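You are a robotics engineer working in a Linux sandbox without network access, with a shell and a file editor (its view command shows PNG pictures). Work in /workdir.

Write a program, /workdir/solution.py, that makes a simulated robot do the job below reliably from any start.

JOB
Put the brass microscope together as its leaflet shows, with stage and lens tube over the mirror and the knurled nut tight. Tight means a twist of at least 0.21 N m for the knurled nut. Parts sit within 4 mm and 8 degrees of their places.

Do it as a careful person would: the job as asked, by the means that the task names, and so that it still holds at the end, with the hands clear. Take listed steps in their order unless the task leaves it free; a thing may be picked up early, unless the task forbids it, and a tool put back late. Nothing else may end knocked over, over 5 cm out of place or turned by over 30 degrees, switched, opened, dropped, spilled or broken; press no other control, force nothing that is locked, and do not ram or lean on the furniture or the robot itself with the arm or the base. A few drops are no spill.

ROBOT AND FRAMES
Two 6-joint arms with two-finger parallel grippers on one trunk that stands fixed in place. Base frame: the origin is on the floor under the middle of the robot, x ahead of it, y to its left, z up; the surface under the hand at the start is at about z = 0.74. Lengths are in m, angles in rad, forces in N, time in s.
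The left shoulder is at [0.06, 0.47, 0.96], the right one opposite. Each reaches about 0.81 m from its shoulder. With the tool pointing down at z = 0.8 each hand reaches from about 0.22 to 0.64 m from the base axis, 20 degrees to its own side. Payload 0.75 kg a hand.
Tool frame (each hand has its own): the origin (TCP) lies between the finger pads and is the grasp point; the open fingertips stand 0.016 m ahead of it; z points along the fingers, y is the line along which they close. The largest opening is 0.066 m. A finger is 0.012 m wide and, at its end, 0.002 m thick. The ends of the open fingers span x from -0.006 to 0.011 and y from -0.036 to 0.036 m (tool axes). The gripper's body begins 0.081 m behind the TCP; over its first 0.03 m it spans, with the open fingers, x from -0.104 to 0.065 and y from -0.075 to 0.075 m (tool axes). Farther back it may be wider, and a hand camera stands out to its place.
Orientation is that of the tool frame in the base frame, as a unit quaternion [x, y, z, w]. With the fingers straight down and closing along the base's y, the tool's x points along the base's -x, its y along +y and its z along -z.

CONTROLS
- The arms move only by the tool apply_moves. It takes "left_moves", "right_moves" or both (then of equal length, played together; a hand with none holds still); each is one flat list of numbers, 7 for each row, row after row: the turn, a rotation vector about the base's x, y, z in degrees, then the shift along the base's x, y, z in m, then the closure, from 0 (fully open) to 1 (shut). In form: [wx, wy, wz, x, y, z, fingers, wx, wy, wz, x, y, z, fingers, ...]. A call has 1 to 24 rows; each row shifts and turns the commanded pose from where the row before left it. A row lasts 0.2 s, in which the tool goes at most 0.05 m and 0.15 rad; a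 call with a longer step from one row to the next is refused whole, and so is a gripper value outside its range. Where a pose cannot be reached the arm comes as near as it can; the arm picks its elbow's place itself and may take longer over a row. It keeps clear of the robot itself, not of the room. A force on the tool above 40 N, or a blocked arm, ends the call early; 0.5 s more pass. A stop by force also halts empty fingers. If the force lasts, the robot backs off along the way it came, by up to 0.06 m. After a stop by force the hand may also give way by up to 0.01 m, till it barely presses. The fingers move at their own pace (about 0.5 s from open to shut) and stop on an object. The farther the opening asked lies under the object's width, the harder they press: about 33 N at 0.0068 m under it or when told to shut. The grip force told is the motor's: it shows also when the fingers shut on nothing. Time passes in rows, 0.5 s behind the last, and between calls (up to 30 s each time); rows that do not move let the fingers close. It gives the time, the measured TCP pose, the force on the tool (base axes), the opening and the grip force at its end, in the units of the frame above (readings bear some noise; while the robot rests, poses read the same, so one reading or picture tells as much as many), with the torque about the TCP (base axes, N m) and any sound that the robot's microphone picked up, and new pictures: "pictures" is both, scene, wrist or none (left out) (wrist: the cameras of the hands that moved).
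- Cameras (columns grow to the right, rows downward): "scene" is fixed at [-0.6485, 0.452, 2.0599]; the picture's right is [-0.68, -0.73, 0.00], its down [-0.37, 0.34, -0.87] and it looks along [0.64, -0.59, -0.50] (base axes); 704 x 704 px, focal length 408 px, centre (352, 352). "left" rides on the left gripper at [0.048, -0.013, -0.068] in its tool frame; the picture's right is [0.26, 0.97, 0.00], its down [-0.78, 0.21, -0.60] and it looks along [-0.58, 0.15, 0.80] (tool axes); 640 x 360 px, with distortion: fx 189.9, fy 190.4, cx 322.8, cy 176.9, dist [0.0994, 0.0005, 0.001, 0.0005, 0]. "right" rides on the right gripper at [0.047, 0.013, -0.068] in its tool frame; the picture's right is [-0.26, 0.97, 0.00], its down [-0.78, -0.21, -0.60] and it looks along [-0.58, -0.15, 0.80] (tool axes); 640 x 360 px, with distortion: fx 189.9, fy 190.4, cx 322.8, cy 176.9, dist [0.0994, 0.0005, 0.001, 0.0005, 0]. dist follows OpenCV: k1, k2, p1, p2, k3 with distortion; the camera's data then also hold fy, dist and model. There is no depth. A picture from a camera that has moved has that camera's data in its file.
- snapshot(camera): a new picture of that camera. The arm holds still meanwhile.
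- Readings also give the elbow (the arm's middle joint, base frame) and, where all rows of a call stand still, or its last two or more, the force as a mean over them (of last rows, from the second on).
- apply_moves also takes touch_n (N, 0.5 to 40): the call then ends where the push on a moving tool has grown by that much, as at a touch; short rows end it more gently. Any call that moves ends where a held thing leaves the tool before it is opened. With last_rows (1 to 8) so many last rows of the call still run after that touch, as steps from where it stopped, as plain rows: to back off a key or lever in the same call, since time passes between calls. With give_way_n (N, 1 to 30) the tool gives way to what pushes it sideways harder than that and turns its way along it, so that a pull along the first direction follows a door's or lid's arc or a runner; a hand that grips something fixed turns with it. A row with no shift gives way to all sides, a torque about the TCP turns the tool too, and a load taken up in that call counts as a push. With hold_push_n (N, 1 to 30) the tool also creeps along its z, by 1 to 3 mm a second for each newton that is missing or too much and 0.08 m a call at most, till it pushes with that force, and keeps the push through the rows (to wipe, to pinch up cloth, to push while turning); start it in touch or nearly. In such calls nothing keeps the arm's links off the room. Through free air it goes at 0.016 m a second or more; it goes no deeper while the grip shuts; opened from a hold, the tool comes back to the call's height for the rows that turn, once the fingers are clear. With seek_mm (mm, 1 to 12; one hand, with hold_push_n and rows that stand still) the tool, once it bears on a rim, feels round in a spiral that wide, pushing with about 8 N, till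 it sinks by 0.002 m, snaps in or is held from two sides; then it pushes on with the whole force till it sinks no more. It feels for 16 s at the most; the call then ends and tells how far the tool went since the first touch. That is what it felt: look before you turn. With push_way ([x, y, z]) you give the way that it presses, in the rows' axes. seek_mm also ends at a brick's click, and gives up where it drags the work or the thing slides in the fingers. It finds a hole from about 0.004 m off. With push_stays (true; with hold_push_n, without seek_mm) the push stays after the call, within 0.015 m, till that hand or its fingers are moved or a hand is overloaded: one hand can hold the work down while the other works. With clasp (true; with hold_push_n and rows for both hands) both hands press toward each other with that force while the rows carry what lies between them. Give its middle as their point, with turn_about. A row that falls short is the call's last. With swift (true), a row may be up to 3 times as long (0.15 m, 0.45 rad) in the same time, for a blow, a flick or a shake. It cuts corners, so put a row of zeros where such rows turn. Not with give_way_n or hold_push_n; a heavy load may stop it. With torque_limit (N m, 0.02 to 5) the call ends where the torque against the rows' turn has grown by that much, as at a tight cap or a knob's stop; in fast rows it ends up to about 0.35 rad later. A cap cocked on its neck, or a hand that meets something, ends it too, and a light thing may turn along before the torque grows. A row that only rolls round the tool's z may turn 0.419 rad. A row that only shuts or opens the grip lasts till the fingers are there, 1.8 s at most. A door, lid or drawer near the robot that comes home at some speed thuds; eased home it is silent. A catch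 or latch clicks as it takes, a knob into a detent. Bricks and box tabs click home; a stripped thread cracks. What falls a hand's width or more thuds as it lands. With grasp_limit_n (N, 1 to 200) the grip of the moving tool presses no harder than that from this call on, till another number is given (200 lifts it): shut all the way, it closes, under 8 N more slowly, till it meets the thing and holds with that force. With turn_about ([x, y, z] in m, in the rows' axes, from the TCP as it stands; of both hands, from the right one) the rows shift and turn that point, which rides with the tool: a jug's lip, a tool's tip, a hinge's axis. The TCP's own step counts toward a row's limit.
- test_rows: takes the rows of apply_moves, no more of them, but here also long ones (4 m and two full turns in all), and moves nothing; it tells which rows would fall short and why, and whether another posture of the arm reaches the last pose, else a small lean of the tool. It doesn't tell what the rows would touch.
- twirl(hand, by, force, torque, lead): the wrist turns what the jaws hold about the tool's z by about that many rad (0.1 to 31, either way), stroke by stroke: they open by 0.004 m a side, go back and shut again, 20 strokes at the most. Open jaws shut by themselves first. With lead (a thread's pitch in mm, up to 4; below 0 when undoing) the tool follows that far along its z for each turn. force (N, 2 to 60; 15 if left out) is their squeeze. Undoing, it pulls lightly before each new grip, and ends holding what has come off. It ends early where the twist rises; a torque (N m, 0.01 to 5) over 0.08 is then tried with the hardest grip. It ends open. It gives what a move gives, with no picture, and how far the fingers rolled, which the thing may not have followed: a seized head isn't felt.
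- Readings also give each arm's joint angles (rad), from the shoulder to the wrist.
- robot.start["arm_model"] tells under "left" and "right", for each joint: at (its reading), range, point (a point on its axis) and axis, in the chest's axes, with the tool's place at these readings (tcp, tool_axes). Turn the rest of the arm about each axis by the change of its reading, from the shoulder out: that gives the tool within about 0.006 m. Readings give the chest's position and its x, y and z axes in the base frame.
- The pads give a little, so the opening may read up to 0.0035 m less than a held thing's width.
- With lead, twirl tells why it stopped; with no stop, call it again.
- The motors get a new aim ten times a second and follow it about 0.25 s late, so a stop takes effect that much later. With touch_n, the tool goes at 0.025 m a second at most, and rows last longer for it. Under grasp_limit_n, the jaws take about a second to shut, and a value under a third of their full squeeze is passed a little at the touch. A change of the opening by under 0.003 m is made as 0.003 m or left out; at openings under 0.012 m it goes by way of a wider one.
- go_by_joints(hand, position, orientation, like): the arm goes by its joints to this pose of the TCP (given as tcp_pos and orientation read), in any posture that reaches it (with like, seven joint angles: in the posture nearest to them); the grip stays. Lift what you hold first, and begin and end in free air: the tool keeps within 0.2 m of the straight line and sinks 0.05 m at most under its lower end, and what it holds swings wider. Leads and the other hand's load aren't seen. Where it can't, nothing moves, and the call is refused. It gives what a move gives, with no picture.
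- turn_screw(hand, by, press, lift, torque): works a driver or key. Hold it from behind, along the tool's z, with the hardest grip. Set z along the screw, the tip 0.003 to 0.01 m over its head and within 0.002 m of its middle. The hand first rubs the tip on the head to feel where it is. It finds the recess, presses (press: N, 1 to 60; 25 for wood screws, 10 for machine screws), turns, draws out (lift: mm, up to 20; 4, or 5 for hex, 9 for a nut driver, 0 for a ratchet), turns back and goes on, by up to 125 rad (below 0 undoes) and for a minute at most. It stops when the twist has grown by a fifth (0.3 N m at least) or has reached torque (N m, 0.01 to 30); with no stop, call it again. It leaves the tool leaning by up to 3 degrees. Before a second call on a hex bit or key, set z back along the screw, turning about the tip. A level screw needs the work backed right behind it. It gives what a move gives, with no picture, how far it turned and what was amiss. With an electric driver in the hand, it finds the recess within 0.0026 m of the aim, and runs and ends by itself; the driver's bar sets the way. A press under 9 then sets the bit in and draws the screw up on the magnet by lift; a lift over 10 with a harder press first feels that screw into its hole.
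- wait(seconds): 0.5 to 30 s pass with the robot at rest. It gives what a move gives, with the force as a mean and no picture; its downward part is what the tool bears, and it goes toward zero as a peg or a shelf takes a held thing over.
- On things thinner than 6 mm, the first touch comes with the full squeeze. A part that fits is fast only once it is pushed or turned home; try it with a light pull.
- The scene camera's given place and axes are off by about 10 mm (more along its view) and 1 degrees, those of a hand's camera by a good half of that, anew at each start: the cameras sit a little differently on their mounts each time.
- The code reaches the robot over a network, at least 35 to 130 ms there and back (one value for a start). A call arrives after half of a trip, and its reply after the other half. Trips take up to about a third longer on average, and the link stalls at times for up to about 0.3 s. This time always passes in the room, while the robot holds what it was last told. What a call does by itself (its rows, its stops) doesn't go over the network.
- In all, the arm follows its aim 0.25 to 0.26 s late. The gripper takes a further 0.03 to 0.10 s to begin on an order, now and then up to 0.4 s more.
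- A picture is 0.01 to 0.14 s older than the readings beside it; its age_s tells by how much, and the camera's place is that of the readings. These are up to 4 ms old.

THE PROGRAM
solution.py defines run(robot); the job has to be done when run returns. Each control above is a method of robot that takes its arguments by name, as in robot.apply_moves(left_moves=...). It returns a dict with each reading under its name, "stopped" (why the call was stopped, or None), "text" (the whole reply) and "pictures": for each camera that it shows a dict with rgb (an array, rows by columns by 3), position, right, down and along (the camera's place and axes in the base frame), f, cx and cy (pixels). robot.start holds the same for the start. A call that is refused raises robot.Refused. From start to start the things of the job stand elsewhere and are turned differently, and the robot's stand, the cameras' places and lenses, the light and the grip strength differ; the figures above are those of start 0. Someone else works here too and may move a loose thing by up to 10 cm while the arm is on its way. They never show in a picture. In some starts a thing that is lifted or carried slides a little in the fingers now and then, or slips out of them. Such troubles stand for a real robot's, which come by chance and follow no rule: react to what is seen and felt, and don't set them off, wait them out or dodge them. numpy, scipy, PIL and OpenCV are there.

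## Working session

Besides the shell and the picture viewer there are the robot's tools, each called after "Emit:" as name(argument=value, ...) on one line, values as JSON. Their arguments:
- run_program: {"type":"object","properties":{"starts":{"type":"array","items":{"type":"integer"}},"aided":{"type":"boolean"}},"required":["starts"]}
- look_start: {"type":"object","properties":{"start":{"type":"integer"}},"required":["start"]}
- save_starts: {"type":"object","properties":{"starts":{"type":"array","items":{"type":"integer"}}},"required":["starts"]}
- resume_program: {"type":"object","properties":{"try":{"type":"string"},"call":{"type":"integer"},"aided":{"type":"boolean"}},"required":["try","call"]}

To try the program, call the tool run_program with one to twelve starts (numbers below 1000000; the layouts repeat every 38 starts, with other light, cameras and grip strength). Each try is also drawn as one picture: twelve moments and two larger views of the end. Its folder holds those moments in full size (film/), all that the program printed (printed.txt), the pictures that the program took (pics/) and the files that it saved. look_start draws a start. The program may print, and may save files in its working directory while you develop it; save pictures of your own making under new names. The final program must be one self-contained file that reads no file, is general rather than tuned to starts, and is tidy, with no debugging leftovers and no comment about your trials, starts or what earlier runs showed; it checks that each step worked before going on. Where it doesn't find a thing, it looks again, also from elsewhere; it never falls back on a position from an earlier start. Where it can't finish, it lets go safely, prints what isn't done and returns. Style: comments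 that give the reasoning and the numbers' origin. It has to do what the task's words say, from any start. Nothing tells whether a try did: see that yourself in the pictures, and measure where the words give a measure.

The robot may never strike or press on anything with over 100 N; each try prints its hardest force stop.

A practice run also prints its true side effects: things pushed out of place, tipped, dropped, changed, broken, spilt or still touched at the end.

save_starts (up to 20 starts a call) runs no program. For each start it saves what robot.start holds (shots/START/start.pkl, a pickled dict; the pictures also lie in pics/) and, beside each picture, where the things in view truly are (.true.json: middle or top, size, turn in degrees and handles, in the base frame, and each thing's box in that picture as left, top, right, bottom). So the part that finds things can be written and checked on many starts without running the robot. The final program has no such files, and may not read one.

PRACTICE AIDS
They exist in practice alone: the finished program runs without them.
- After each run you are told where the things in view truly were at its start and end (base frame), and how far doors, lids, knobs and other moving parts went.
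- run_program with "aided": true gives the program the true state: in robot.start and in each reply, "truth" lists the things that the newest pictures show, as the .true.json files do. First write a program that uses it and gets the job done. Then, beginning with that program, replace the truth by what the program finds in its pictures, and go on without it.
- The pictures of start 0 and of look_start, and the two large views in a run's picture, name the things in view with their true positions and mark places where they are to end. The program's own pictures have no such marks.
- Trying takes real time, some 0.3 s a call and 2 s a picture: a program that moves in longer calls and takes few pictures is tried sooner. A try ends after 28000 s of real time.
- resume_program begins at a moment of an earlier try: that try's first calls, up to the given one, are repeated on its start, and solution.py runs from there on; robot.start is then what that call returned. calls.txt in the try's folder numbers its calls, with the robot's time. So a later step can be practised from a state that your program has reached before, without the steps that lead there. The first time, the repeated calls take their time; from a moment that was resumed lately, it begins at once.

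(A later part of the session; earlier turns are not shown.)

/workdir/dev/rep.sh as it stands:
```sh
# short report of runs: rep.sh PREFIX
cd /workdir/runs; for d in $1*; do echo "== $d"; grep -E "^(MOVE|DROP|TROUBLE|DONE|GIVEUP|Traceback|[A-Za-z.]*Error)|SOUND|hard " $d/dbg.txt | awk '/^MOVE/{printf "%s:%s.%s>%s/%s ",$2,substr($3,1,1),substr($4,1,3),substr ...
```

Emit:
run_program(starts=[22,23,24,25,26,27], aided=true)

```text
start 22: the program ran to its end; ended at 1080 s after 596 calls; force stops 0; side effects: none; picture: runs/032_start22/film.png
truly, at the start (base frame, m): swivel mirror middle [0.509, -0.1, 0.784], turned -66.0 degrees; microscope stage middle [0.434, 0.305, 0.749], turned -159.0 degrees; brass column middle [0.423, -0.058, 0.757], turned -68.0 degrees; microscope arm middle [0.384, 0.193, 0.752], turned 111.0 degrees; lens tube middle [0.282, -0.038, 0.795], turned -89.0 degrees; black eyepiece middle [0.379, -0.181, 0.756], turned 75.0 degrees; knurled nut middle [0.565, -0.003, 0.747], turned -157.0 degrees; microscope foot middle [0.463, 0.085, 0.814], turned -90.0 degrees; green plug middle [0.269, -0.307, 0.747], turned 0.0 degrees; red plug middle [0.424, -0.297, 0.747], turned 0.0 degrees; yellow plug middle [0.319, -0.352, 0.747], turned 0.0 degrees; optics block middle [0.564, -0.092, 0.757], turned -81.0 degrees; blue plug middle [0.374, -0.357, 0.747], turned 0.0 degrees
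truly, at the end (base frame, m): swivel mirror middle [0.352, 0.053, 0.77], turned -74.0 degrees; microscope stage middle [0.373, 0.059, 0.813], turned -76.0 degrees; brass column middle [0.411, 0.069, 0.839], turned -114.0 degrees; microscope arm middle [0.379, 0.06, 0.867], turned -76.0 degrees; lens tube middle [0.282, -0.038, 0.795], turned -89.0 degrees; black eyepiece middle [0.379, -0.181, 0.756], turned 75.0 degrees; knurled nut middle [0.565, -0.003, 0.747], turned -157.0 degrees; yellow plug middle [0.319, -0.352, 0.747], turned 0.0 degrees; green plug middle [0.269, -0.307, 0.747], turned 0.0 degrees; blue plug middle [0.374, -0.357, 0.747], turned 0.0 degrees; red plug middle [0.424, -0.297, 0.747], turned 0.0 degrees; telegraph set middle [0.572, -0.565, 0.813], turned -90.0 degrees
DONE 596

start 23: the program ran to its end; ended at 737 s after 218 calls; force stops 0; side effects: none; picture: runs/032_start23/film.png
truly, at the start (base frame, m): swivel mirror middle [0.424, -0.079, 0.784], turned -79.0 degrees; microscope stage middle [0.372, 0.157, 0.749], turned -108.0 degrees; brass column middle [0.32, 0.03, 0.757], turned 110.0 degrees; microscope arm middle [0.529, 0.214, 0.752], turned 38.0 degrees; lens tube middle [0.592, -0.211, 0.795], turned 24.0 degrees; black eyepiece middle [0.524, 0.113, 0.756], turned 180.0 degrees; knurled nut middle [0.3, -0.168, 0.747], turned -42.0 degrees; microscope foot middle [0.463, 0.035, 0.814], turned -90.0 degrees; optics block middle [0.48, -0.083, 0.757], turned -94.0 degrees; green plug middle [0.269, -0.357, 0.747], turned 0.0 degrees; red plug middle [0.424, -0.347, 0.747], turned 0.0 degrees; yellow plug middle [0.319, -0.402, 0.747], turned 0.0 degrees; blue plug middle [0.374, -0.407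, 0.747], turned 0.0 degrees
truly, at the end (base frame, m): swivel mirror middle [0.457, -0.076, 0.783], turned -68.0 degrees; microscope stage middle [0.372, 0.157, 0.749], turned -108.0 degrees; brass column middle [0.32, 0.03, 0.757], turned 110.0 degrees; microscope arm middle [0.529, 0.214, 0.752], turned 38.0 degrees; lens tube middle [0.592, -0.211, 0.795], turned 24.0 degrees; black eyepiece middle [0.524, 0.113, 0.756], turned 180.0 degrees; knurled nut middle [0.3, -0.168, 0.747], turned -42.0 degrees; yellow plug middle [0.319, -0.402, 0.747], turned 0.0 degrees; green plug middle [0.269, -0.357, 0.747], turned 0.0 degrees; blue plug middle [0.374, -0.407, 0.747], turned 0.0 degrees; red plug middle [0.424, -0.347, 0.747], turned 0.0 degrees; telegraph set middle [0.572, -0.615, 0.813], turned -90.0 degrees
GIVEUP the mirror can't be found

start 24: the program ran to its end; ended at 742 s after 223 calls; force stops 0; side effects: none; picture: runs/032_start24/film.png
truly, at the start (base frame, m): swivel mirror middle [0.425, -0.081, 0.784], turned -90.0 degrees; microscope stage middle [0.414, 0.204, 0.749], turned -111.0 degrees; brass column middle [0.31, 0.201, 0.757], turned 127.0 degrees; microscope arm middle [0.533, 0.22, 0.752], turned 40.0 degrees; lens tube middle [0.348, -0.017, 0.795], turned 52.0 degrees; black eyepiece middle [0.372, -0.275, 0.756], turned -97.0 degrees; knurled nut middle [0.358, -0.205, 0.747], turned 98.0 degrees; optics block middle [0.479, -0.095, 0.757], turned -105.0 degrees; red plug middle [0.474, -0.347, 0.747], turned 0.0 degrees; green plug middle [0.319, -0.357, 0.747], turned 0.0 degrees; yellow plug middle [0.369, -0.402, 0.747], turned 0.0 degrees; blue plug middle [0.424, -0.407, 0.747], turned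 0.0 degrees; microscope foot middle [0.513, 0.035, 0.814], turned -90.0 degrees
truly, at the end (base frame, m): swivel mirror middle [0.168, -0.105, 0.058], turned -50.0 degrees; microscope stage middle [0.414, 0.204, 0.749], turned -111.0 degrees; microscope arm middle [0.533, 0.22, 0.752], turned 40.0 degrees; lens tube middle [0.348, -0.017, 0.795], turned 52.0 degrees; black eyepiece middle [0.372, -0.275, 0.756], turned -97.0 degrees; knurled nut middle [0.358, -0.205, 0.747], turned 98.0 degrees; green plug middle [0.319, -0.357, 0.747], turned 0.0 degrees; yellow plug middle [0.369, -0.402, 0.747], turned 0.0 degrees; blue plug middle [0.424, -0.407, 0.747], turned 0.0 degrees; red plug middle [0.474, -0.347, 0.747], turned 0.0 degrees; telegraph set middle [0.622, -0.615, 0.813], turned -90.0 degrees
GIVEUP the mirror can't be found

start 25: the program ran to its end; ended at 812 s after 259 calls; force stops 0; side effects: none; picture: runs/032_start25/film.png
truly, at the start (base frame, m): swivel mirror middle [0.401, -0.247, 0.784], turned -38.0 degrees; microscope stage middle [0.386, 0.191, 0.749], turned -29.0 degrees; brass column middle [0.336, -0.106, 0.757], turned 85.0 degrees; microscope arm middle [0.537, 0.165, 0.752], turned -178.0 degrees; lens tube middle [0.605, -0.105, 0.795], turned -119.0 degrees; black eyepiece middle [0.287, 0.049, 0.756], turned -180.0 degrees; knurled nut middle [0.355, 0.049, 0.747], turned 92.0 degrees; microscope foot middle [0.462, -0.015, 0.814], turned -90.0 degrees; optics block middle [0.446, -0.213, 0.757], turned -53.0 degrees; green plug middle [0.269, -0.407, 0.747], turned 0.0 degrees; red plug middle [0.424, -0.397, 0.747], turned 0.0 degrees; yellow plug middle [0.319, -0.452, 0.747], turned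 0.0 degrees; blue plug middle [0.374, -0.457, 0.747], turned 0.0 degrees
truly, at the end (base frame, m): swivel mirror middle [0.301, -0.335, 0.749], turned -104.0 degrees; microscope stage middle [0.386, 0.191, 0.749], turned -29.0 degrees; brass column middle [0.336, -0.106, 0.757], turned 85.0 degrees; microscope arm middle [0.537, 0.165, 0.752], turned -178.0 degrees; lens tube middle [0.605, -0.105, 0.795], turned -119.0 degrees; black eyepiece middle [0.287, 0.049, 0.756], turned -180.0 degrees; knurled nut middle [0.355, 0.049, 0.747], turned 92.0 degrees; green plug middle [0.269, -0.407, 0.747], turned 0.0 degrees; yellow plug middle [0.319, -0.452, 0.747], turned 0.0 degrees; blue plug middle [0.374, -0.457, 0.747], turned 0.0 degrees; red plug middle [0.424, -0.397, 0.747], turned 0.0 degrees; optics block middle [0.445, -0.214, 0.757], turned -53.0 degrees; telegraph set middle [0.572, -0.665, 0.813], turned -90.0 degrees
GIVEUP the mirror can't be found

start 26: the program ran to its end; ended at 964 s after 574 calls; force stops 0; side effects: none; picture: runs/032_start26/film.png
truly, at the start (base frame, m): swivel mirror middle [0.505, -0.064, 0.784], turned -97.0 degrees; microscope stage middle [0.463, 0.314, 0.749], turned -96.0 degrees; brass column middle [0.307, -0.159, 0.757], turned -1.0 degrees; microscope arm middle [0.65, 0.291, 0.752], turned -41.0 degrees; lens tube middle [0.638, 0.066, 0.795], turned -122.0 degrees; black eyepiece middle [0.384, -0.06, 0.756], turned -118.0 degrees; knurled nut middle [0.37, 0.133, 0.747], turned 102.0 degrees; microscope foot middle [0.513, 0.135, 0.814], turned -90.0 degrees; green plug middle [0.319, -0.257, 0.747], turned 0.0 degrees; optics block middle [0.557, -0.085, 0.757], turned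 -112.0 degrees; yellow plug middle [0.369, -0.302, 0.747], turned 0.0 degrees; red plug middle [0.474, -0.247, 0.747], turned 0.0 degrees; blue plug middle [0.424, -0.307, 0.747], turned 0.0 degrees
truly, at the end (base frame, m): swivel mirror middle [0.429, 0.139, 0.77], turned -89.0 degrees; microscope stage middle [0.45, 0.139, 0.813], turned -88.0 degrees; brass column middle [0.49, 0.14, 0.839], turned -66.0 degrees; microscope arm middle [0.457, 0.14, 0.867], turned -88.0 degrees; lens tube middle [0.638, 0.066, 0.795], turned -122.0 degrees; black eyepiece middle [0.384, -0.06, 0.756], turned -118.0 degrees; knurled nut middle [0.37, 0.133, 0.747], turned 102.0 degrees; yellow plug middle [0.369, -0.302, 0.747], turned 0.0 degrees; green plug middle [0.319, -0.257, 0.747], turned 0.0 degrees; blue plug middle [0.424, -0.307, 0.747], turned 0.0 degrees; red plug middle [0.474, -0.247, 0.747], turned 0.0 degrees; telegraph set middle [0.622, -0.515, 0.813], turned -90.0 degrees; microscope foot middle [0.447, 0.139, 0.814], turned -88.0 degrees
DONE 573

start 27: the program ran to its end; ended at 712 s after 209 calls; force stops 0; side effects: none; picture: runs/032_start27/film.png
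truly, at the start (base frame, m): swivel mirror middle [0.312, -0.223, 0.784], turned -56.0 degrees; microscope stage middle [0.298, 0.172, 0.749], turned 53.0 degrees; brass column middle [0.267, 0.042, 0.757], turned -66.0 degrees; microscope arm middle [0.55, 0.169, 0.752], turned 57.0 degrees; lens tube middle [0.284, -0.113, 0.795], turned 10.0 degrees; black eyepiece middle [0.5, 0.07, 0.756], turned 0.0 degrees; knurled nut middle [0.494, -0.184, 0.747], turned 158.0 degrees; optics block middle [0.365, -0.205, 0.757], turned -71.0 degrees; red plug middle [0.374, -0.397, 0.747], turned 0.0 degrees; blue plug middle [0.324, -0.457, 0.747], turned 0.0 degrees; yellow plug middle [0.269, -0.452, 0.747], turned 0.0 degrees; green plug middle [0.219, -0.407, 0.747], turned 0.0 degrees; microscope foot middle [0.412, -0.015, 0.814], turned -90.0 degrees; microscope leaflet middle [0.712, -0.013, 0.873], turned -89.0 degrees
truly, at the end (base frame, m): swivel mirror middle [0.344, -0.221, 0.783], turned -97.0 degrees; microscope stage middle [0.298, 0.172, 0.749], turned 53.0 degrees; brass column middle [0.267, 0.042, 0.757], turned -66.0 degrees; microscope arm middle [0.55, 0.169, 0.752], turned 57.0 degrees; lens tube middle [0.284, -0.113, 0.795], turned 10.0 degrees; black eyepiece middle [0.5, 0.07, 0.756], turned 0.0 degrees; knurled nut middle [0.494, -0.184, 0.747], turned 158.0 degrees; yellow plug middle [0.269, -0.452, 0.747], turned 0.0 degrees; blue plug middle [0.324, -0.457, 0.747], turned 0.0 degrees; green plug middle [0.219, -0.407, 0.747], turned 0.0 degrees; red plug middle [0.374, -0.397, 0.747], turned 0.0 degrees; optics block middle [0.366, -0.204, 0.757], turned -71.0 degrees; telegraph set middle [0.522, -0.665, 0.813], turned -90.0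 degrees
GIVEUP the mirror can't be found
```

```bash
cd /workdir && export OMP_NUM_THREADS=1 OPENBLAS_NUM_THREADS=1; sh dev/rep.sh 032; echo; cat /tmp/d1.txt | awk '{print $3,$5,$1}' | sort | uniq -c
```

```text
== 032_start22
42:l.foo>t/20 84:r.mir>s/20 
  DROP 110 mirror tilt 4

  TROUBLE 112 the mirror slipped out of the fingers [mirror [0.515, -0.097, 0.797] -67 t1]
131:r.mir>s/20 175:l.sta>s/0 
  TROUBLE 179 the stage isn't where it was [stage [0.473, 0.26, 0.749] -159 t0]
191:l.sta>s/0 
  TROUBLE 209 the stage slipped out of the fingers [stage [0.471, 0.26, 0.749] -160 t0]
228:l.sta>s/25 
  DROP 251 stage tilt 14

  TROUBLE 253 the stage slipped out of the fingers [stage [0.467, 0.258, 0.749] -158 t0]
271:l.sta>s/25 328:r.col>s/30 
  DROP 350 column tilt 9

  TROUBLE 352 the column slipped out of the fingers [column [0.391, -0.031, 0.752] 64 t90]
373:r.col>t/5 407:r.col>t/0 440:r.col>s/65 500:l.arm>s/0 
  DROP 526 arm tilt 18

  TROUBLE 528 the arm slipped out of the fingers [arm [0.373, 0.211, 0.752] 134 t0]
547:l.arm>s/0 
  DONE 596 cpu 189.62339749699998
== 032_start23
43:l.foo>t/25 87:r.mir>s/20 
  DROP 107 mirror tilt 12

  TROUBLE 109 the mirror slipped out of the fingers [mirror [0.457, -0.076, 0.783] -68 t76]

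  GIVEUP the mirror can't be found ['mirror', 'stage', 'column', 'arm', 'nut', 'tube', 'eyepiece'] True
== 032_start24
43:l.foo>t/40 91:r.mir>s/15 
  DROP 114 mirror tilt 2

  TROUBLE 116 the mirror slipped out of the fingers [mirror [0.168, -0.105, 0.058] -50 t67]

  GIVEUP the mirror can't be found ['mirror', 'stage', 'column', 'arm', 'nut', 'tube', 'eyepiece'] True
== 032_start25
45:r.foo>t/35 80:r.foo>t/5 112:r.mir>s/15 
  TROUBLE 114 the mirror isn't where it was [mirror [0.401, -0.247, 0.784] -38 t0]
128:r.mir>s/15 
  DROP 151 mirror tilt 8

  TROUBLE 153 the mirror slipped out of the fingers [mirror [0.301, -0.335, 0.749] -104 t76]

  GIVEUP the mirror can't be found ['mirror', 'stage', 'column', 'arm', 'nut', 'tube', 'eyepiece'] True
== 032_start26
42:l.foo>t/25 78:r.mir>s/40 
  DROP 98 mirror tilt 6

  TROUBLE 100 the mirror slipped out of the fingers [mirror [0.507, -0.062, 0.784] -91 t0]
119:r.mir>b/20 161:l.mir>s/35 219:l.sta>s/0 
  DROP 242 stage tilt 15

  TROUBLE 244 the stage slipped out of the fingers [stage [0.463, 0.323, 0.749] -89 t0]
262:l.sta>s/0 333:l.col>s/30 
  DROP 351 column tilt 3

  TROUBLE 353 the column slipped out of the fingers [column [0.342, -0.152, 0.752] -86 t90]
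375:r.col>t/15 412:l.col>s/75 478:l.arm>t/20 
  DROP 505 arm tilt 2

  TROUBLE 507 the arm slipped out of the fingers [arm [0.653, 0.299, 0.752] -65 t0]
526:l.arm>s/25 
  DONE 573 cpu 160.66209533399999
== 032_start27
44:r.foo>t/20 80:r.mir>s/15 
  DROP 100 mirror tilt 16

  TROUBLE 102 the mirror slipped out of the fingers [mirror [0.344, -0.221, 0.783] -97 t76]

  GIVEUP the mirror can't be found ['mirror', 'stage', 'column', 'arm', 'nut', 'tube', 'eyepiece'] True

      3 arm rest1 NOPLAN
      8 arm rest1 ok
     12 arm rest2 NOPLAN
      5 arm rest3 NOPLAN
     10 arm rest4 ok
     19 eyepiece rest1 ok
     19 eyepiece rest2 ok
      2 mirror rest1 NOPLAN
      3 mirror rest1 ok
      1 mirror rest2 NOPLAN
      2 mirror rest2 ok
      1 mirror rest3 ok
      3 mirror rest4 NOPLAN
      2 mirror rest4 ok
      5 mirror rest5 ok
      5 mirror rest6 ok
      6 mirror rest7 ok
      8 mirror rest8 ok
      2 stage rest1 ok
      5 stage rest2 ok
      8 stage rest3 ok
      5 stage rest4 ok
      3 stage rest5 ok
      6 stage rest6 ok
      1 stage rest7 NOPLAN
      8 stage rest7 ok
```

```bash
cd /workdir; wc -l src/*.py; cat dev/build.sh; ls dev; cat src/a_math.py src/b_solid.py src/c_view.py
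```

```text
    98 src/a_math.py
   139 src/b_solid.py
   254 src/c_view.py
   133 src/d_parts.py
   115 src/e_arm.py
   116 src/f_belief.py
   237 src/g_hand.py
   451 src/h_plan.py
   133 src/i_find.py
   355 src/j_sight.py
   429 src/k_job.py
  2460 total
cd /workdir; cat src/[a-z]_*.py dev/rec.py dev/${1:-main}.py > solution.py; python3 -m py_compile solution.py && rm -rf __pycache__ && wc -l solution.py
P.json
Pnew.json
bench.py
build.sh
bundle.py
calls.py
crop.py
crops.py
dims.py
drop_test.py
dropsim.py
e1.py
e10.py
e11.py
e12.py
e13.py
e14.py
e2.py
e3.py
e4.py
e5.py
e6.py
e7.py
e8.py
e9.py
env.py
env2.py
ins.py
kin.py
layouts.py
lib0.py
lib1.py
logpics.py
main.py
maps.py
mirror_test.py
models.py
mont.py
myaw.py
offline.py
over.py
plansim.py
rec.py
rep.sh
samples.npy
samples.py
src_v1
src_v2
src_v3
src_v4
src_v5
src_v6
src_v7
src_v8
strokes.py
sub.py
track.py
import collections
import contextlib
import functools
import itertools

import cv2
import numpy as np
from scipy import ndimage
from scipy.spatial import ConvexHull
from scipy.spatial.transform import Rotation

MM = 1e-3
DEG = np.pi / 180
UP = np.array([0.0, 0.0, 1.0])


# ------------------------------------------------------------------ poses
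# A pose is a 4 x 4 matrix. A small change of a pose is six numbers in the
# pose's own frame: a rotation vector, then a shift.

def rot(x=0.0, y=0.0, z=0.0):
    return cv2.Rodrigues(np.array([x, y, z], float))[0]


def rotvec(matrix):
    return Rotation.from_matrix(matrix[..., :3, :3]).as_rotvec()


def pose(turn=None, at=(0, 0, 0)):
    out = np.eye(4)
    if turn is not None:
        out[:3, :3] = turn
    out[:3, 3] = at
    return out


def shift(x=0.0, y=0.0, z=0.0):
    return pose(at=(x, y, z))


def inv(p):
    return pose(p[:3, :3].T, -p[:3, :3].T @ p[:3, 3])


def apply(p, points):
    return np.asarray(points) @ p[:3, :3].T + p[:3, 3]


def changed(p, change):
    return p @ pose(rot(*change[:3]), change[3:])


def change_from(a, b):
    step = inv(a) @ b
    return np.r_[rotvec(step), step[:3, 3]]


def difference(a, b):
    """The turn and the shift that take pose a to pose b, along the room's axes."""
    return np.concatenate([rotvec(b[..., :3, :3] @ a[..., :3, :3].swapaxes(-1, -2)), (b - a)[..., :3, 3]], -1)


def moved(p, by):
    return pose(rot(*by[:3]) @ p[:3, :3], p[:3, 3] + by[3:])


def raised(p, height):
    return shift(z=height) @ p


def straight(start, goal, stride=15 * MM, turn=6 * DEG):
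    """Poses on the straight way from one pose to another, both included."""
    whole = difference(start, goal)
    count = 2 + int(max(norm(whole[3:]) / stride, norm(whole[:3]) / turn))
    return np.array([moved(start, whole * part) for part in np.linspace(0, 1, count)])


def carry_change(p):
    """The matrix that takes a change in frame a to frame b, for p = a as seen from b."""
    turn = p[:3, :3]
    return np.block([[turn, np.zeros((3, 3))], [np.cross(p[:3, 3], turn.T).T, turn]])


def spread(turn, move):
    """Covariance of a pose from standard deviations, each one number or three."""
    return np.diag(np.r_[np.broadcast_to(turn, 3), np.broadcast_to(move, 3)] ** 2)


def heading(p):
    return np.arctan2(p[1, 0], p[0, 0])


def wrap(angle):
    return (angle + np.pi) % (2 * np.pi) - np.pi


def norm(v):
    return np.linalg.norm(v, axis=-1)


# ------------------------------------------------------------------ solids
WOOD, BRASS, BLACK, STEEL, RED, SHADE, ANY = range(7)


class Hull:
    """A convex shape: its planes, and its edges with the normals of the two faces at each."""

    def __init__(self, points):
        self.points = np.asarray(points, float)
        hull = ConvexHull(self.points)
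        self.planes = hull.equations[np.unique(hull.equations.round(6), axis=0, return_index=True)[1]]
        face, side = np.nonzero(hull.neighbors > np.arange(len(hull.neighbors))[:, None])
        normals = np.stack([hull.equations[face, :3], hull.equations[hull.neighbors[face, side], :3]], 1)
        bend = (normals[:, 0] * normals[:, 1]).sum(1)
        real = bend < 1 - 1e-7
        self.ends = np.c_[hull.simplices[face, (side + 1) % 3], hull.simplices[face, (side + 2) % 3]][real]
        self.normals = normals[real]
        self.sharp = bend[real] < np.cos(35 * DEG)
        self.triangles = self.points[hull.simplices]

    def contains(self, points):
        return (points @ self.planes[:, :3].T + self.planes[:, 3]).max(-1) < 1e-6

    def skin(self, spacing):
        """Points all over the surface."""
        points = []
        for a, b, c in self.triangles:
            n = int(max(norm(a - b), norm(b - c), norm(c - a)) / spacing) + 1
            i, j = np.nonzero(np.add.outer(np.arange(n + 1), np.arange(n + 1)) <= n)
            points.append(a + np.outer(i / n, b - a) + np.outer(j / n, c - a))
        return np.vstack(points)

    def span(self, origin, rays, margin=0.0):
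        """Where each ray enters and leaves the shape, and the normals there."""
        slope = rays @ self.planes[:, :3].T
        slope[np.abs(slope) < 1e-9] = 1e-9
        t = (margin - self.planes[:, :3] @ origin - self.planes[:, 3]) / slope
        enter, leave = np.where(slope < 0, t, -np.inf), np.where(slope > 0, t, np.inf)
        return enter.max(1), leave.min(1), self.planes[enter.argmax(1), :3], self.planes[leave.argmin(1), :3]


class Solid:
    """A convex piece of one material, with a convex hole if it has one. Points are in mm."""

    def __init__(self, stuff, points, hole=None):
        self.stuff = stuff
        self.hull = Hull(np.asarray(points) * MM)
        self.hole = None if hole is None else Hull(np.asarray(hole) * MM)
        self.middle = (self.hull.points.min(0) + self.hull.points.max(0)) / 2
        self.radius = norm(self.hull.points - self.middle).max()

    def contains(self, points):
        return self.hull.contains(points) & ~(self.hole.contains(points) if self.hole else np.False_)

    def skin(self, spacing):
        points = self.hull.skin(spacing)
        return points[~self.hole.contains(points)] if self.hole else points

    def cast(self, origin, rays):
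        """For the unit rays that hit: their numbers, the distance, the normal and the material."""
        towards = self.middle - origin
        near = np.nonzero(towards @ towards - (rays @ towards) ** 2 < self.radius ** 2)[0]
        enter, leave, normal, _ = self.hull.span(origin, rays[near])
        stuff = np.full(len(near), self.stuff)
        if self.hole is not None:
            first, last, _, wall = self.hole.span(origin, rays[near], 1e-5)
            inside = (first < enter) & (last > enter)
            enter = np.where(inside, last, enter)
            normal[inside], stuff[inside] = -wall[inside], SHADE
        hit = (enter < leave) & (enter > 0)
        return near[hit], enter[hit], normal[hit], stuff[hit]


class Body:
    """Solids that move as one, for keeping clear of things. Holes count as filled."""

    def __init__(self, solids):
        self.planes = np.vstack([solid.hull.planes for solid in solids])
        self.firsts = np.cumsum([0] + [len(solid.hull.planes) for solid in solids[:-1]])
        self.corners = np.vstack([solid.hull.points for solid in solids])
        self.middle = (self.corners.min(0) + self.corners.max(0)) / 2
        self.radius = norm(self.corners - self.middle).max()

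    def distance(self, points, place=np.eye(4)):
        """At least how far each point lies outside, with the body at this place."""
        planes = self.planes @ inv(place)
        return np.maximum.reduceat(planes[:, :3] @ points.T + planes[:, 3:], self.firsts).min(0)


def box(x, y, z):
    return np.array([(a, b, c) for a in x for b in y for c in z], float)


def slab(x, y, height, top, bottom, corner):
    """A box on the table with rounded edges; the last three numbers are their radii."""
    steps = np.linspace(0, np.pi / 2, 4)
    points = []
    for radius, level, way in ((top, height - top, 1), (bottom, bottom, -1)):
        for rise in steps:
            bend = corner * np.cos(rise) + 0.01
            for angle in steps:
                dx, dy = radius * (1 - np.cos(rise)) + bend * (1 - np.array([np.cos(angle), np.sin(angle)]))
                points.append(box((x[0] + dx, x[1] - dx), (y[0] + dy, y[1] - dy), [level + way * radius * np.sin(rise)]))
    return np.vstack(points)


def lathe(*profile, x=0.0):
    """A round shape about an upright axis at x, from (diameter, height) pairs."""
    angle = np.arange(24) * np.pi / 12
    # 0.503: a polygon of 24 sides with the circle's mean radius.
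    return np.vstack([np.c_[x + 0.503 * d * np.cos(angle), 0.503 * d * np.sin(angle), np.full(24, z)]
                      for d, z in profile])


def drum(diameter, low, high, x=0.0):
    return lathe((diameter, low), (diameter, high), x=x)


def square(side, low, high):
    return box((-side / 2, side / 2), (-side / 2, side / 2), (low, high))


def cast(things, rays):
    """What the camera's rays meet first among things, a list of (solids, pose in the camera)."""
    depth = np.full(len(rays), np.inf)
    normal = np.zeros((len(rays), 3))
    stuff = np.full(len(rays), WOOD)
    owner = np.full(len(rays), -1)
    for number, (solids, place) in enumerate(things):
        origin, local = inv(place)[:3, 3], rays @ place[:3, :3]
        for solid in solids:
            which, far, facing, material = solid.cast(origin, local)
            first = far < depth[which]
            which = which[first]
            depth[which], stuff[which], owner[which] = far[first], material[first], number
            normal[which] = facing[first] @ place[:3, :3].T
    return depth, normal, stuff, owner


# ------------------------------------------------------------------ pictures
# How each material looks beside the table's wood, measured in pictures of the kit. All are logarithms:
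# the brightness and its spread; the yellowness, its change with the brightness, and its spread; the
# redness and its spread.
LOOKS = np.float32([
    (-0.15, 0.35, 0.06, -0.28, 0.11, 0.005, 0.018),   # WOOD
    (-0.59, 0.45, 0.94, -0.40, 0.27, -0.106, 0.055),  # BRASS
    (-1.13, 0.38, -0.22, -0.31, 0.14, 0.044, 0.030),  # BLACK
    (-0.43, 0.55, -0.03, -0.35, 0.30, 0.018, 0.030),  # STEEL
    (-0.71, 0.32, 0.33, -0.59, 0.16, 0.242, 0.065),   # RED
    (-1.65, 0.55, 0.75, 0.60, 0.50, 0.050, 0.110),    # SHADE: the inside of a hole
    (-0.50, 1.00, -0.10, 0.00, 0.60, 0.020, 0.100),   # ANY
])


class View:
    """One picture of a hand camera, with its lens model."""

    def __init__(self, picture):
        self.rgb = picture["rgb"]
        self.focal = np.array([picture["f"], picture.get("fy", picture["f"])])
        self.centre = np.array([picture["cx"], picture["cy"]]) - 0.2
        self.dist = np.asarray(picture.get("dist", np.zeros(5)), float)
        self.size = np.array(self.rgb.shape[1::-1])
        self.hidden = np.zeros(self.rgb.shape[:2], np.uint8)
        self.wood = np.float32(self.wood_colour())
        red, green, blue = cv2.split(self.rgb / self.wood)
        self.shades = cv2.merge([(red + green + blue) / 3, red - blue])
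        self.likeness = self.likeness_of(*(cv2.GaussianBlur(each, (0, 0), 0.7) + 0.08 for each in (red, green, blue)))

    def wood_colour(self):
        """The table is the commonest light orange colour in the picture."""
        rgb = self.rgb[::4, ::4].reshape(-1, 3).astype(np.float32) + 1
        warmth = np.log(rgb[:, 0] / rgb[:, 2])
        wood = (warmth > 0.3) & (warmth < 0.95) & (rgb[:, 1] > 70) & (rgb[:, 1] > 0.68 * rgb[:, 0])
        return np.median(rgb[wood], 0) if wood.sum() > 200 else np.array([190.0, 150.0, 105.0])

    @staticmethod
    def likeness_of(red, green, blue):
        """For each material, how much likelier each pixel's colour is for it than for the average one."""
        bright, yellow = np.log((red + green + blue) / 3), np.log(red / blue)
        redness = np.log(red / green) - 0.35 * yellow
        level, level_sd, tint, slope, tint_sd, hue, hue_sd = LOOKS.T[..., None, None]
        odd = (((bright - level) / level_sd) ** 2 + ((yellow - tint - slope * (bright - level)) / tint_sd) ** 2
               + ((redness - hue) / hue_sd) ** 2)
        chance = (1 + odd / 8) ** -5 / (level_sd * tint_sd * hue_sd)  # with long tails, for glints and shadows
        return chance / chance.mean(0)

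    def project(self, points):
        k1, k2, p1, p2, k3 = self.dist
        x, y = (points[..., i] / np.maximum(points[..., 2], 1e-3) for i in (0, 1))
        r2 = np.minimum(x * x + y * y, 9.0)
        grow = 1 + r2 * (k1 + r2 * (k2 + r2 * k3))
        bent = np.stack([x * grow + 2 * p1 * x * y + p2 * (r2 + 2 * x * x),
                         y * grow + 2 * p2 * x * y + p1 * (r2 + 2 * y * y)], -1)
        return bent * self.focal + self.centre

    def rays(self, pixels):
        flat = (np.asarray(pixels, float) - self.centre) / self.focal
        guess = np.c_[flat / np.sqrt(1 + self.dist[0] * (flat ** 2).sum(1, keepdims=True)), np.ones(len(flat))]
        for _ in range(5):
            slope = 1 + 2.5 * self.dist[0] * (guess[:, :2] ** 2).sum(1, keepdims=True)
            guess[:, :2] += (pixels - self.project(guess)) / self.focal / slope
        return guess / norm(guess)[:, None]

    def inside(self, pixels, margin=2):
        return ((pixels > margin) & (pixels < self.size - 1 - margin)).all(-1)

    def spots(self, pixels):
        """The nearest pixels' rows and columns."""
        spot = np.clip(np.rint(pixels), 0, self.size - 1).astype(int)
        return spot[..., 1], spot[..., 0]

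    def free(self, pixels):
        """Whether these pixels lie in the picture and clear of the fingers."""
        return self.inside(pixels) & (self.hidden[self.spots(pixels)] == 0)

    def sample(self, pixels):
        pixels = np.ascontiguousarray(pixels, np.float32)
        return cv2.remap(self.shades, pixels, None, cv2.INTER_CUBIC, borderMode=cv2.BORDER_REPLICATE)

    def cover(self, solids, place):
        """The mask of the pixels that these solids cover."""
        mask = np.zeros_like(self.hidden)
        for solid in solids:
            ends = apply(place, solid.hull.points)[solid.hull.ends]
            along = np.linspace(0, 1, 6)[:, None, None]
            points = (ends[:, 0] * along + ends[:, 1] * (1 - along)).reshape(-1, 3)
            points = points[points[:, 2] > 2 * MM]
            if len(points) > 2:
                # Straight lines bend in the picture, so take the outline before the lens.
                ring = cv2.convexHull(np.float32(points[:, :2] / points[:, 2:]))[:, 0]
                ring = np.linspace(ring, np.roll(ring, -1, 0), 16, axis=1).reshape(-1, 2)
                outline = self.project(np.c_[np.clip(ring, -20, 20), np.ones(len(ring))])
                cv2.fillPoly(mask, [np.rint(outline).astype(np.int32)], 1)
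        return mask


class Outline:
    """Points on those edges of a model that should show in a view, about `spacing` pixels apart."""

    def __init__(self, view, solids, place, others=(), on_table=None, spacing=2.0):
        eye = inv(place)[:3, 3]
        starts, ends = [], []
        for solid in solids:
            for is_hole, hull in enumerate((solid.hull, solid.hole)):
                if hull is not None:
                    a, b = hull.points[hull.ends[:, 0]], hull.points[hull.ends[:, 1]]
                    front = np.einsum("ijk,ik->ij", hull.normals, eye - a) > 0
                    shows = hull.sharp if is_hole else (front[:, 0] != front[:, 1]) | (front.all(1) & hull.sharp)
                    starts.append(a[shows])
                    ends.append(b[shows])
        starts, ends = np.vstack(starts), np.vstack(ends)
        # Fine steps along every edge first, then thinned to an even spacing in the picture.
        count = np.ceil(norm(ends - starts) / (0.6 * MM)).astype(int)
        edge = np.repeat(np.arange(len(count)), count)
        part = (np.arange(len(edge)) - (np.cumsum(count) - count)[edge] + 0.5) / count[edge]
        step = (ends - starts)[edge] / count[edge, None]
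        points = starts[edge] + (ends - starts)[edge] * part[:, None]
        seen = apply(place, points)
        pixels = view.project(seen)
        tangent = view.project(apply(place, points + step)) - pixels
        shown = (seen[:, 2] > 10 * MM) & view.inside(pixels) & (norm(tangent) > 1e-3)
        keep = np.nonzero(np.diff(np.cumsum(norm(tangent) * shown) // spacing, prepend=0) > 0)[0]
        self.whole = len(keep)
        keep = keep[view.free(pixels[keep])]
        pixels, tangent = pixels[keep], tangent[keep] / norm(tangent[keep])[:, None]
        across = np.c_[-tangent[:, 1], tangent[:, 0]]
        # One ray at the edge tells whether it is in sight, one to each side what meets there.
        rays = view.rays(np.vstack([pixels, pixels - across, pixels + across]))
        depth, normal, stuff, owner = (a.reshape(3, len(keep), *a.shape[1:])
                                       for a in cast([(solids, place), *others], rays))
        stuff[(owner < 0) & ~on_table(rays).reshape(3, -1)] = ANY
        far = norm(seen[keep])
        clear = (depth[0] > far - 0.7 * MM) & ~((owner[1:] > 0) & (depth[1:] < far - 2 * MM)).any(0)
        with np.errstate(invalid="ignore"):
            jump = np.abs(depth[1] - depth[2]) > 4 * MM + 0.03 * far
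        crease = ((normal[1] * normal[2]).sum(1) < 0.8) | jump
        differs = stuff[1] != stuff[2]
        good = clear & (differs | crease) & (owner[1:] == 0).any(0)
        self.points, self.pixels, self.across = points[keep][good], pixels[good], across[good]
        self.stuff = stuff[1:, good]
        # An edge within one material often doesn't show at all.
        self.weight = np.where(differs[good], 1.0, 0.4)

    def __len__(self):
        return len(self.points)

    def slopes(self, view, place):
        """How far each point moves across its edge (pixels) for a change of the pose."""
        moves = np.concatenate([np.cross(np.eye(3)[:, None], self.points), np.tile(np.eye(3)[:, None], (1, len(self), 1))])
        moved = view.project(apply(place, self.points + 1e-5 * moves)) - self.pixels
        return (moved * self.across).sum(-1).T / 1e-5

    def find_edges(self, view, reach, most=5):
        """The best edges in the picture across each point: their offsets, and 0..1 for how well they match."""
        offsets = np.arange(-reach - 3, reach + 3.1, 0.5)
        line = self.pixels[:, None] + offsets[:, None] * self.across[:, None]
        along = self.across[:, None, ::-1] * (1, -1)
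        shades = sum(view.sample(line + side * along) for side in (-0.8, 0, 0.8)) / 3
        slope = ndimage.gaussian_filter1d(shades, 1.2, axis=1, order=1) * 2
        strength = np.hypot(slope[..., 0], 1.5 * slope[..., 1])
        faint = 0.02 + 0.045 * shades[..., 0]  # about what grain and the wood's figure give
        before, after = np.roll(strength, 1, 1), np.roll(strength, -1, 1)
        peak = (strength > before) & (strength >= after) & (np.abs(offsets) <= reach) & view.free(line)
        match = peak * strength ** 2 / (strength ** 2 + faint ** 2)
        for stuff, samples in zip(self.stuff, (4, -4)):
            # Two pixels to each side the colour should be that of the material there.
            likeness = np.roll(view.likeness[(stuff[:, None], *view.spots(line))], samples, 1)
            match = match * np.where(stuff[:, None] == ANY, 1, np.minimum(1, 2.5 * likeness + 0.15))
        exact = offsets + 0.25 * (after - before) / np.maximum(2 * strength - before - after, 1e-9)
        best = np.argsort(-match, 1)[:, :most]
        match = np.take_along_axis(match, best, 1)
        return np.where(match > 0, np.take_along_axis(exact, best, 1), 0), match


class Fit:
    """A model's pose in a camera from the edges in the picture, searched round a guess.

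    `information` is what the picture alone tells about the pose, `score` the
    share of the outline that lies on matching edges."""
    STRAY = 0.06  # the weight of "this edge isn't there"

    def __init__(self, view, solids, guess, covariance, others, on_table, rounds=3):
        self.place, self.score, self.count, self.whole = guess, 0.0, 0, 0
        self.information = np.zeros((6, 6))
        prior = np.linalg.inv(covariance)
        for number in range(rounds):
            outline = Outline(view, solids, self.place, others, on_table)
            if len(outline) < 12:
                self.score = 0.0
                return
            slopes = outline.slopes(view, self.place)
            doubt = np.sqrt(np.einsum("ij,jk,ik->i", slopes, covariance, slopes))
            reach = int(np.clip(2.5 * np.percentile(doubt, 80) + 2, 4, 30 if number == 0 else 8 // number))
            self.offsets, self.match = outline.find_edges(view, reach)
            self.slopes = slopes
            self.outline = outline #DBG
            # The model's own error, in pixels; it counts when the thing is near.
            self.blur = 0.2 * MM * norm(slopes[:, 3:])[:, None]
            # Errors of the model repeat along an edge: at most about 60 points count as independent.
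            self.share = outline.weight / max(2.0, outline.weight.sum() / 60)
            pull = change_from(self.place, guess)
            starts = self.search(covariance, reach) if number == 0 else [np.zeros(6)]
            widths = (2.0, 1.4, 1.0, 0.7) if number == 0 else (1.0, 0.7, 0.5, 0.5)
            step = max((self.climb(start, widths, prior, pull) for start in starts), key=lambda c: c[0])[1]
            self.place = changed(self.place, step)
        self.miss = self.offsets - (slopes @ step)[:, None]
        belief = self.belief(self.miss, 0.5).sum(1)
        self.information = (slopes.T * (belief * self.share / (0.5 ** 2 + self.blur[:, 0] ** 2))) @ slopes
        self.hits = (np.minimum(2 * self.match, 1) * np.exp(-0.5 * self.miss ** 2 / (0.9 ** 2 + 3 * self.blur ** 2))).max(1)
        self.score = np.average(self.hits, weights=outline.weight ** 2)
        self.count, self.whole = len(outline), outline.whole
        self.step = change_from(guess, self.place)
        self.pull = (self.information + prior) @ self.step
        self.surprise = self.step @ prior @ self.step

    def near(self, miss, width):
        return self.match * np.exp(-0.5 * miss ** 2 / (width ** 2 + self.blur ** 2))

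    def belief(self, miss, width):
        near = self.near(miss, width)
        return near / (near.sum(1, keepdims=True) + self.STRAY)

    def search(self, covariance, reach):
        """Try many poses from the guess's spread, and return a few good ones that differ."""
        grid = np.arange(-reach - 1, reach + 1.1, 0.5)
        width = max(1.2, reach / 10)
        near = (self.match[..., None] * np.exp(-0.5 * ((self.offsets[..., None] - grid) / width) ** 2)).sum(1)
        gain = np.log1p(near / self.STRAY) * self.share[:, None]
        gain[:, [0, -1]] = 0
        draws = np.random.default_rng(0).normal(size=(2000, 6)) * 1.2
        steps = draws @ np.linalg.cholesky(covariance).T
        moves = steps @ self.slopes.T
        cells = np.clip(np.rint((moves - grid[0]) * 2), 0, len(grid) - 1).astype(int)
        value = gain[np.arange(len(gain)), cells].sum(1) - 0.5 * (draws ** 2).sum(1)
        starts = [np.zeros(6)]
        for _ in range(4):
            best = value.argmax()
            starts.append(steps[best])
            value[np.abs(moves - moves[best]).mean(1) < width] = -np.inf
        return starts

    def climb(self, step, widths, prior, pull):
        for width in np.repeat(widths, 2):
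            belief = self.belief(self.offsets - (self.slopes @ step)[:, None], width)
            weighted = self.slopes.T * self.share / (width ** 2 + self.blur[:, 0] ** 2)
            step = np.linalg.solve((weighted * belief.sum(1)) @ self.slopes + prior,
                                   weighted @ (belief * self.offsets).sum(1) + prior @ pull)
        miss = self.offsets - (self.slopes @ step)[:, None]
        near = self.near(miss, widths[-1]).sum(1)
        return self.share @ np.log1p(near / self.STRAY) - 0.5 * (step - pull) @ prior @ (step - pull), step
```

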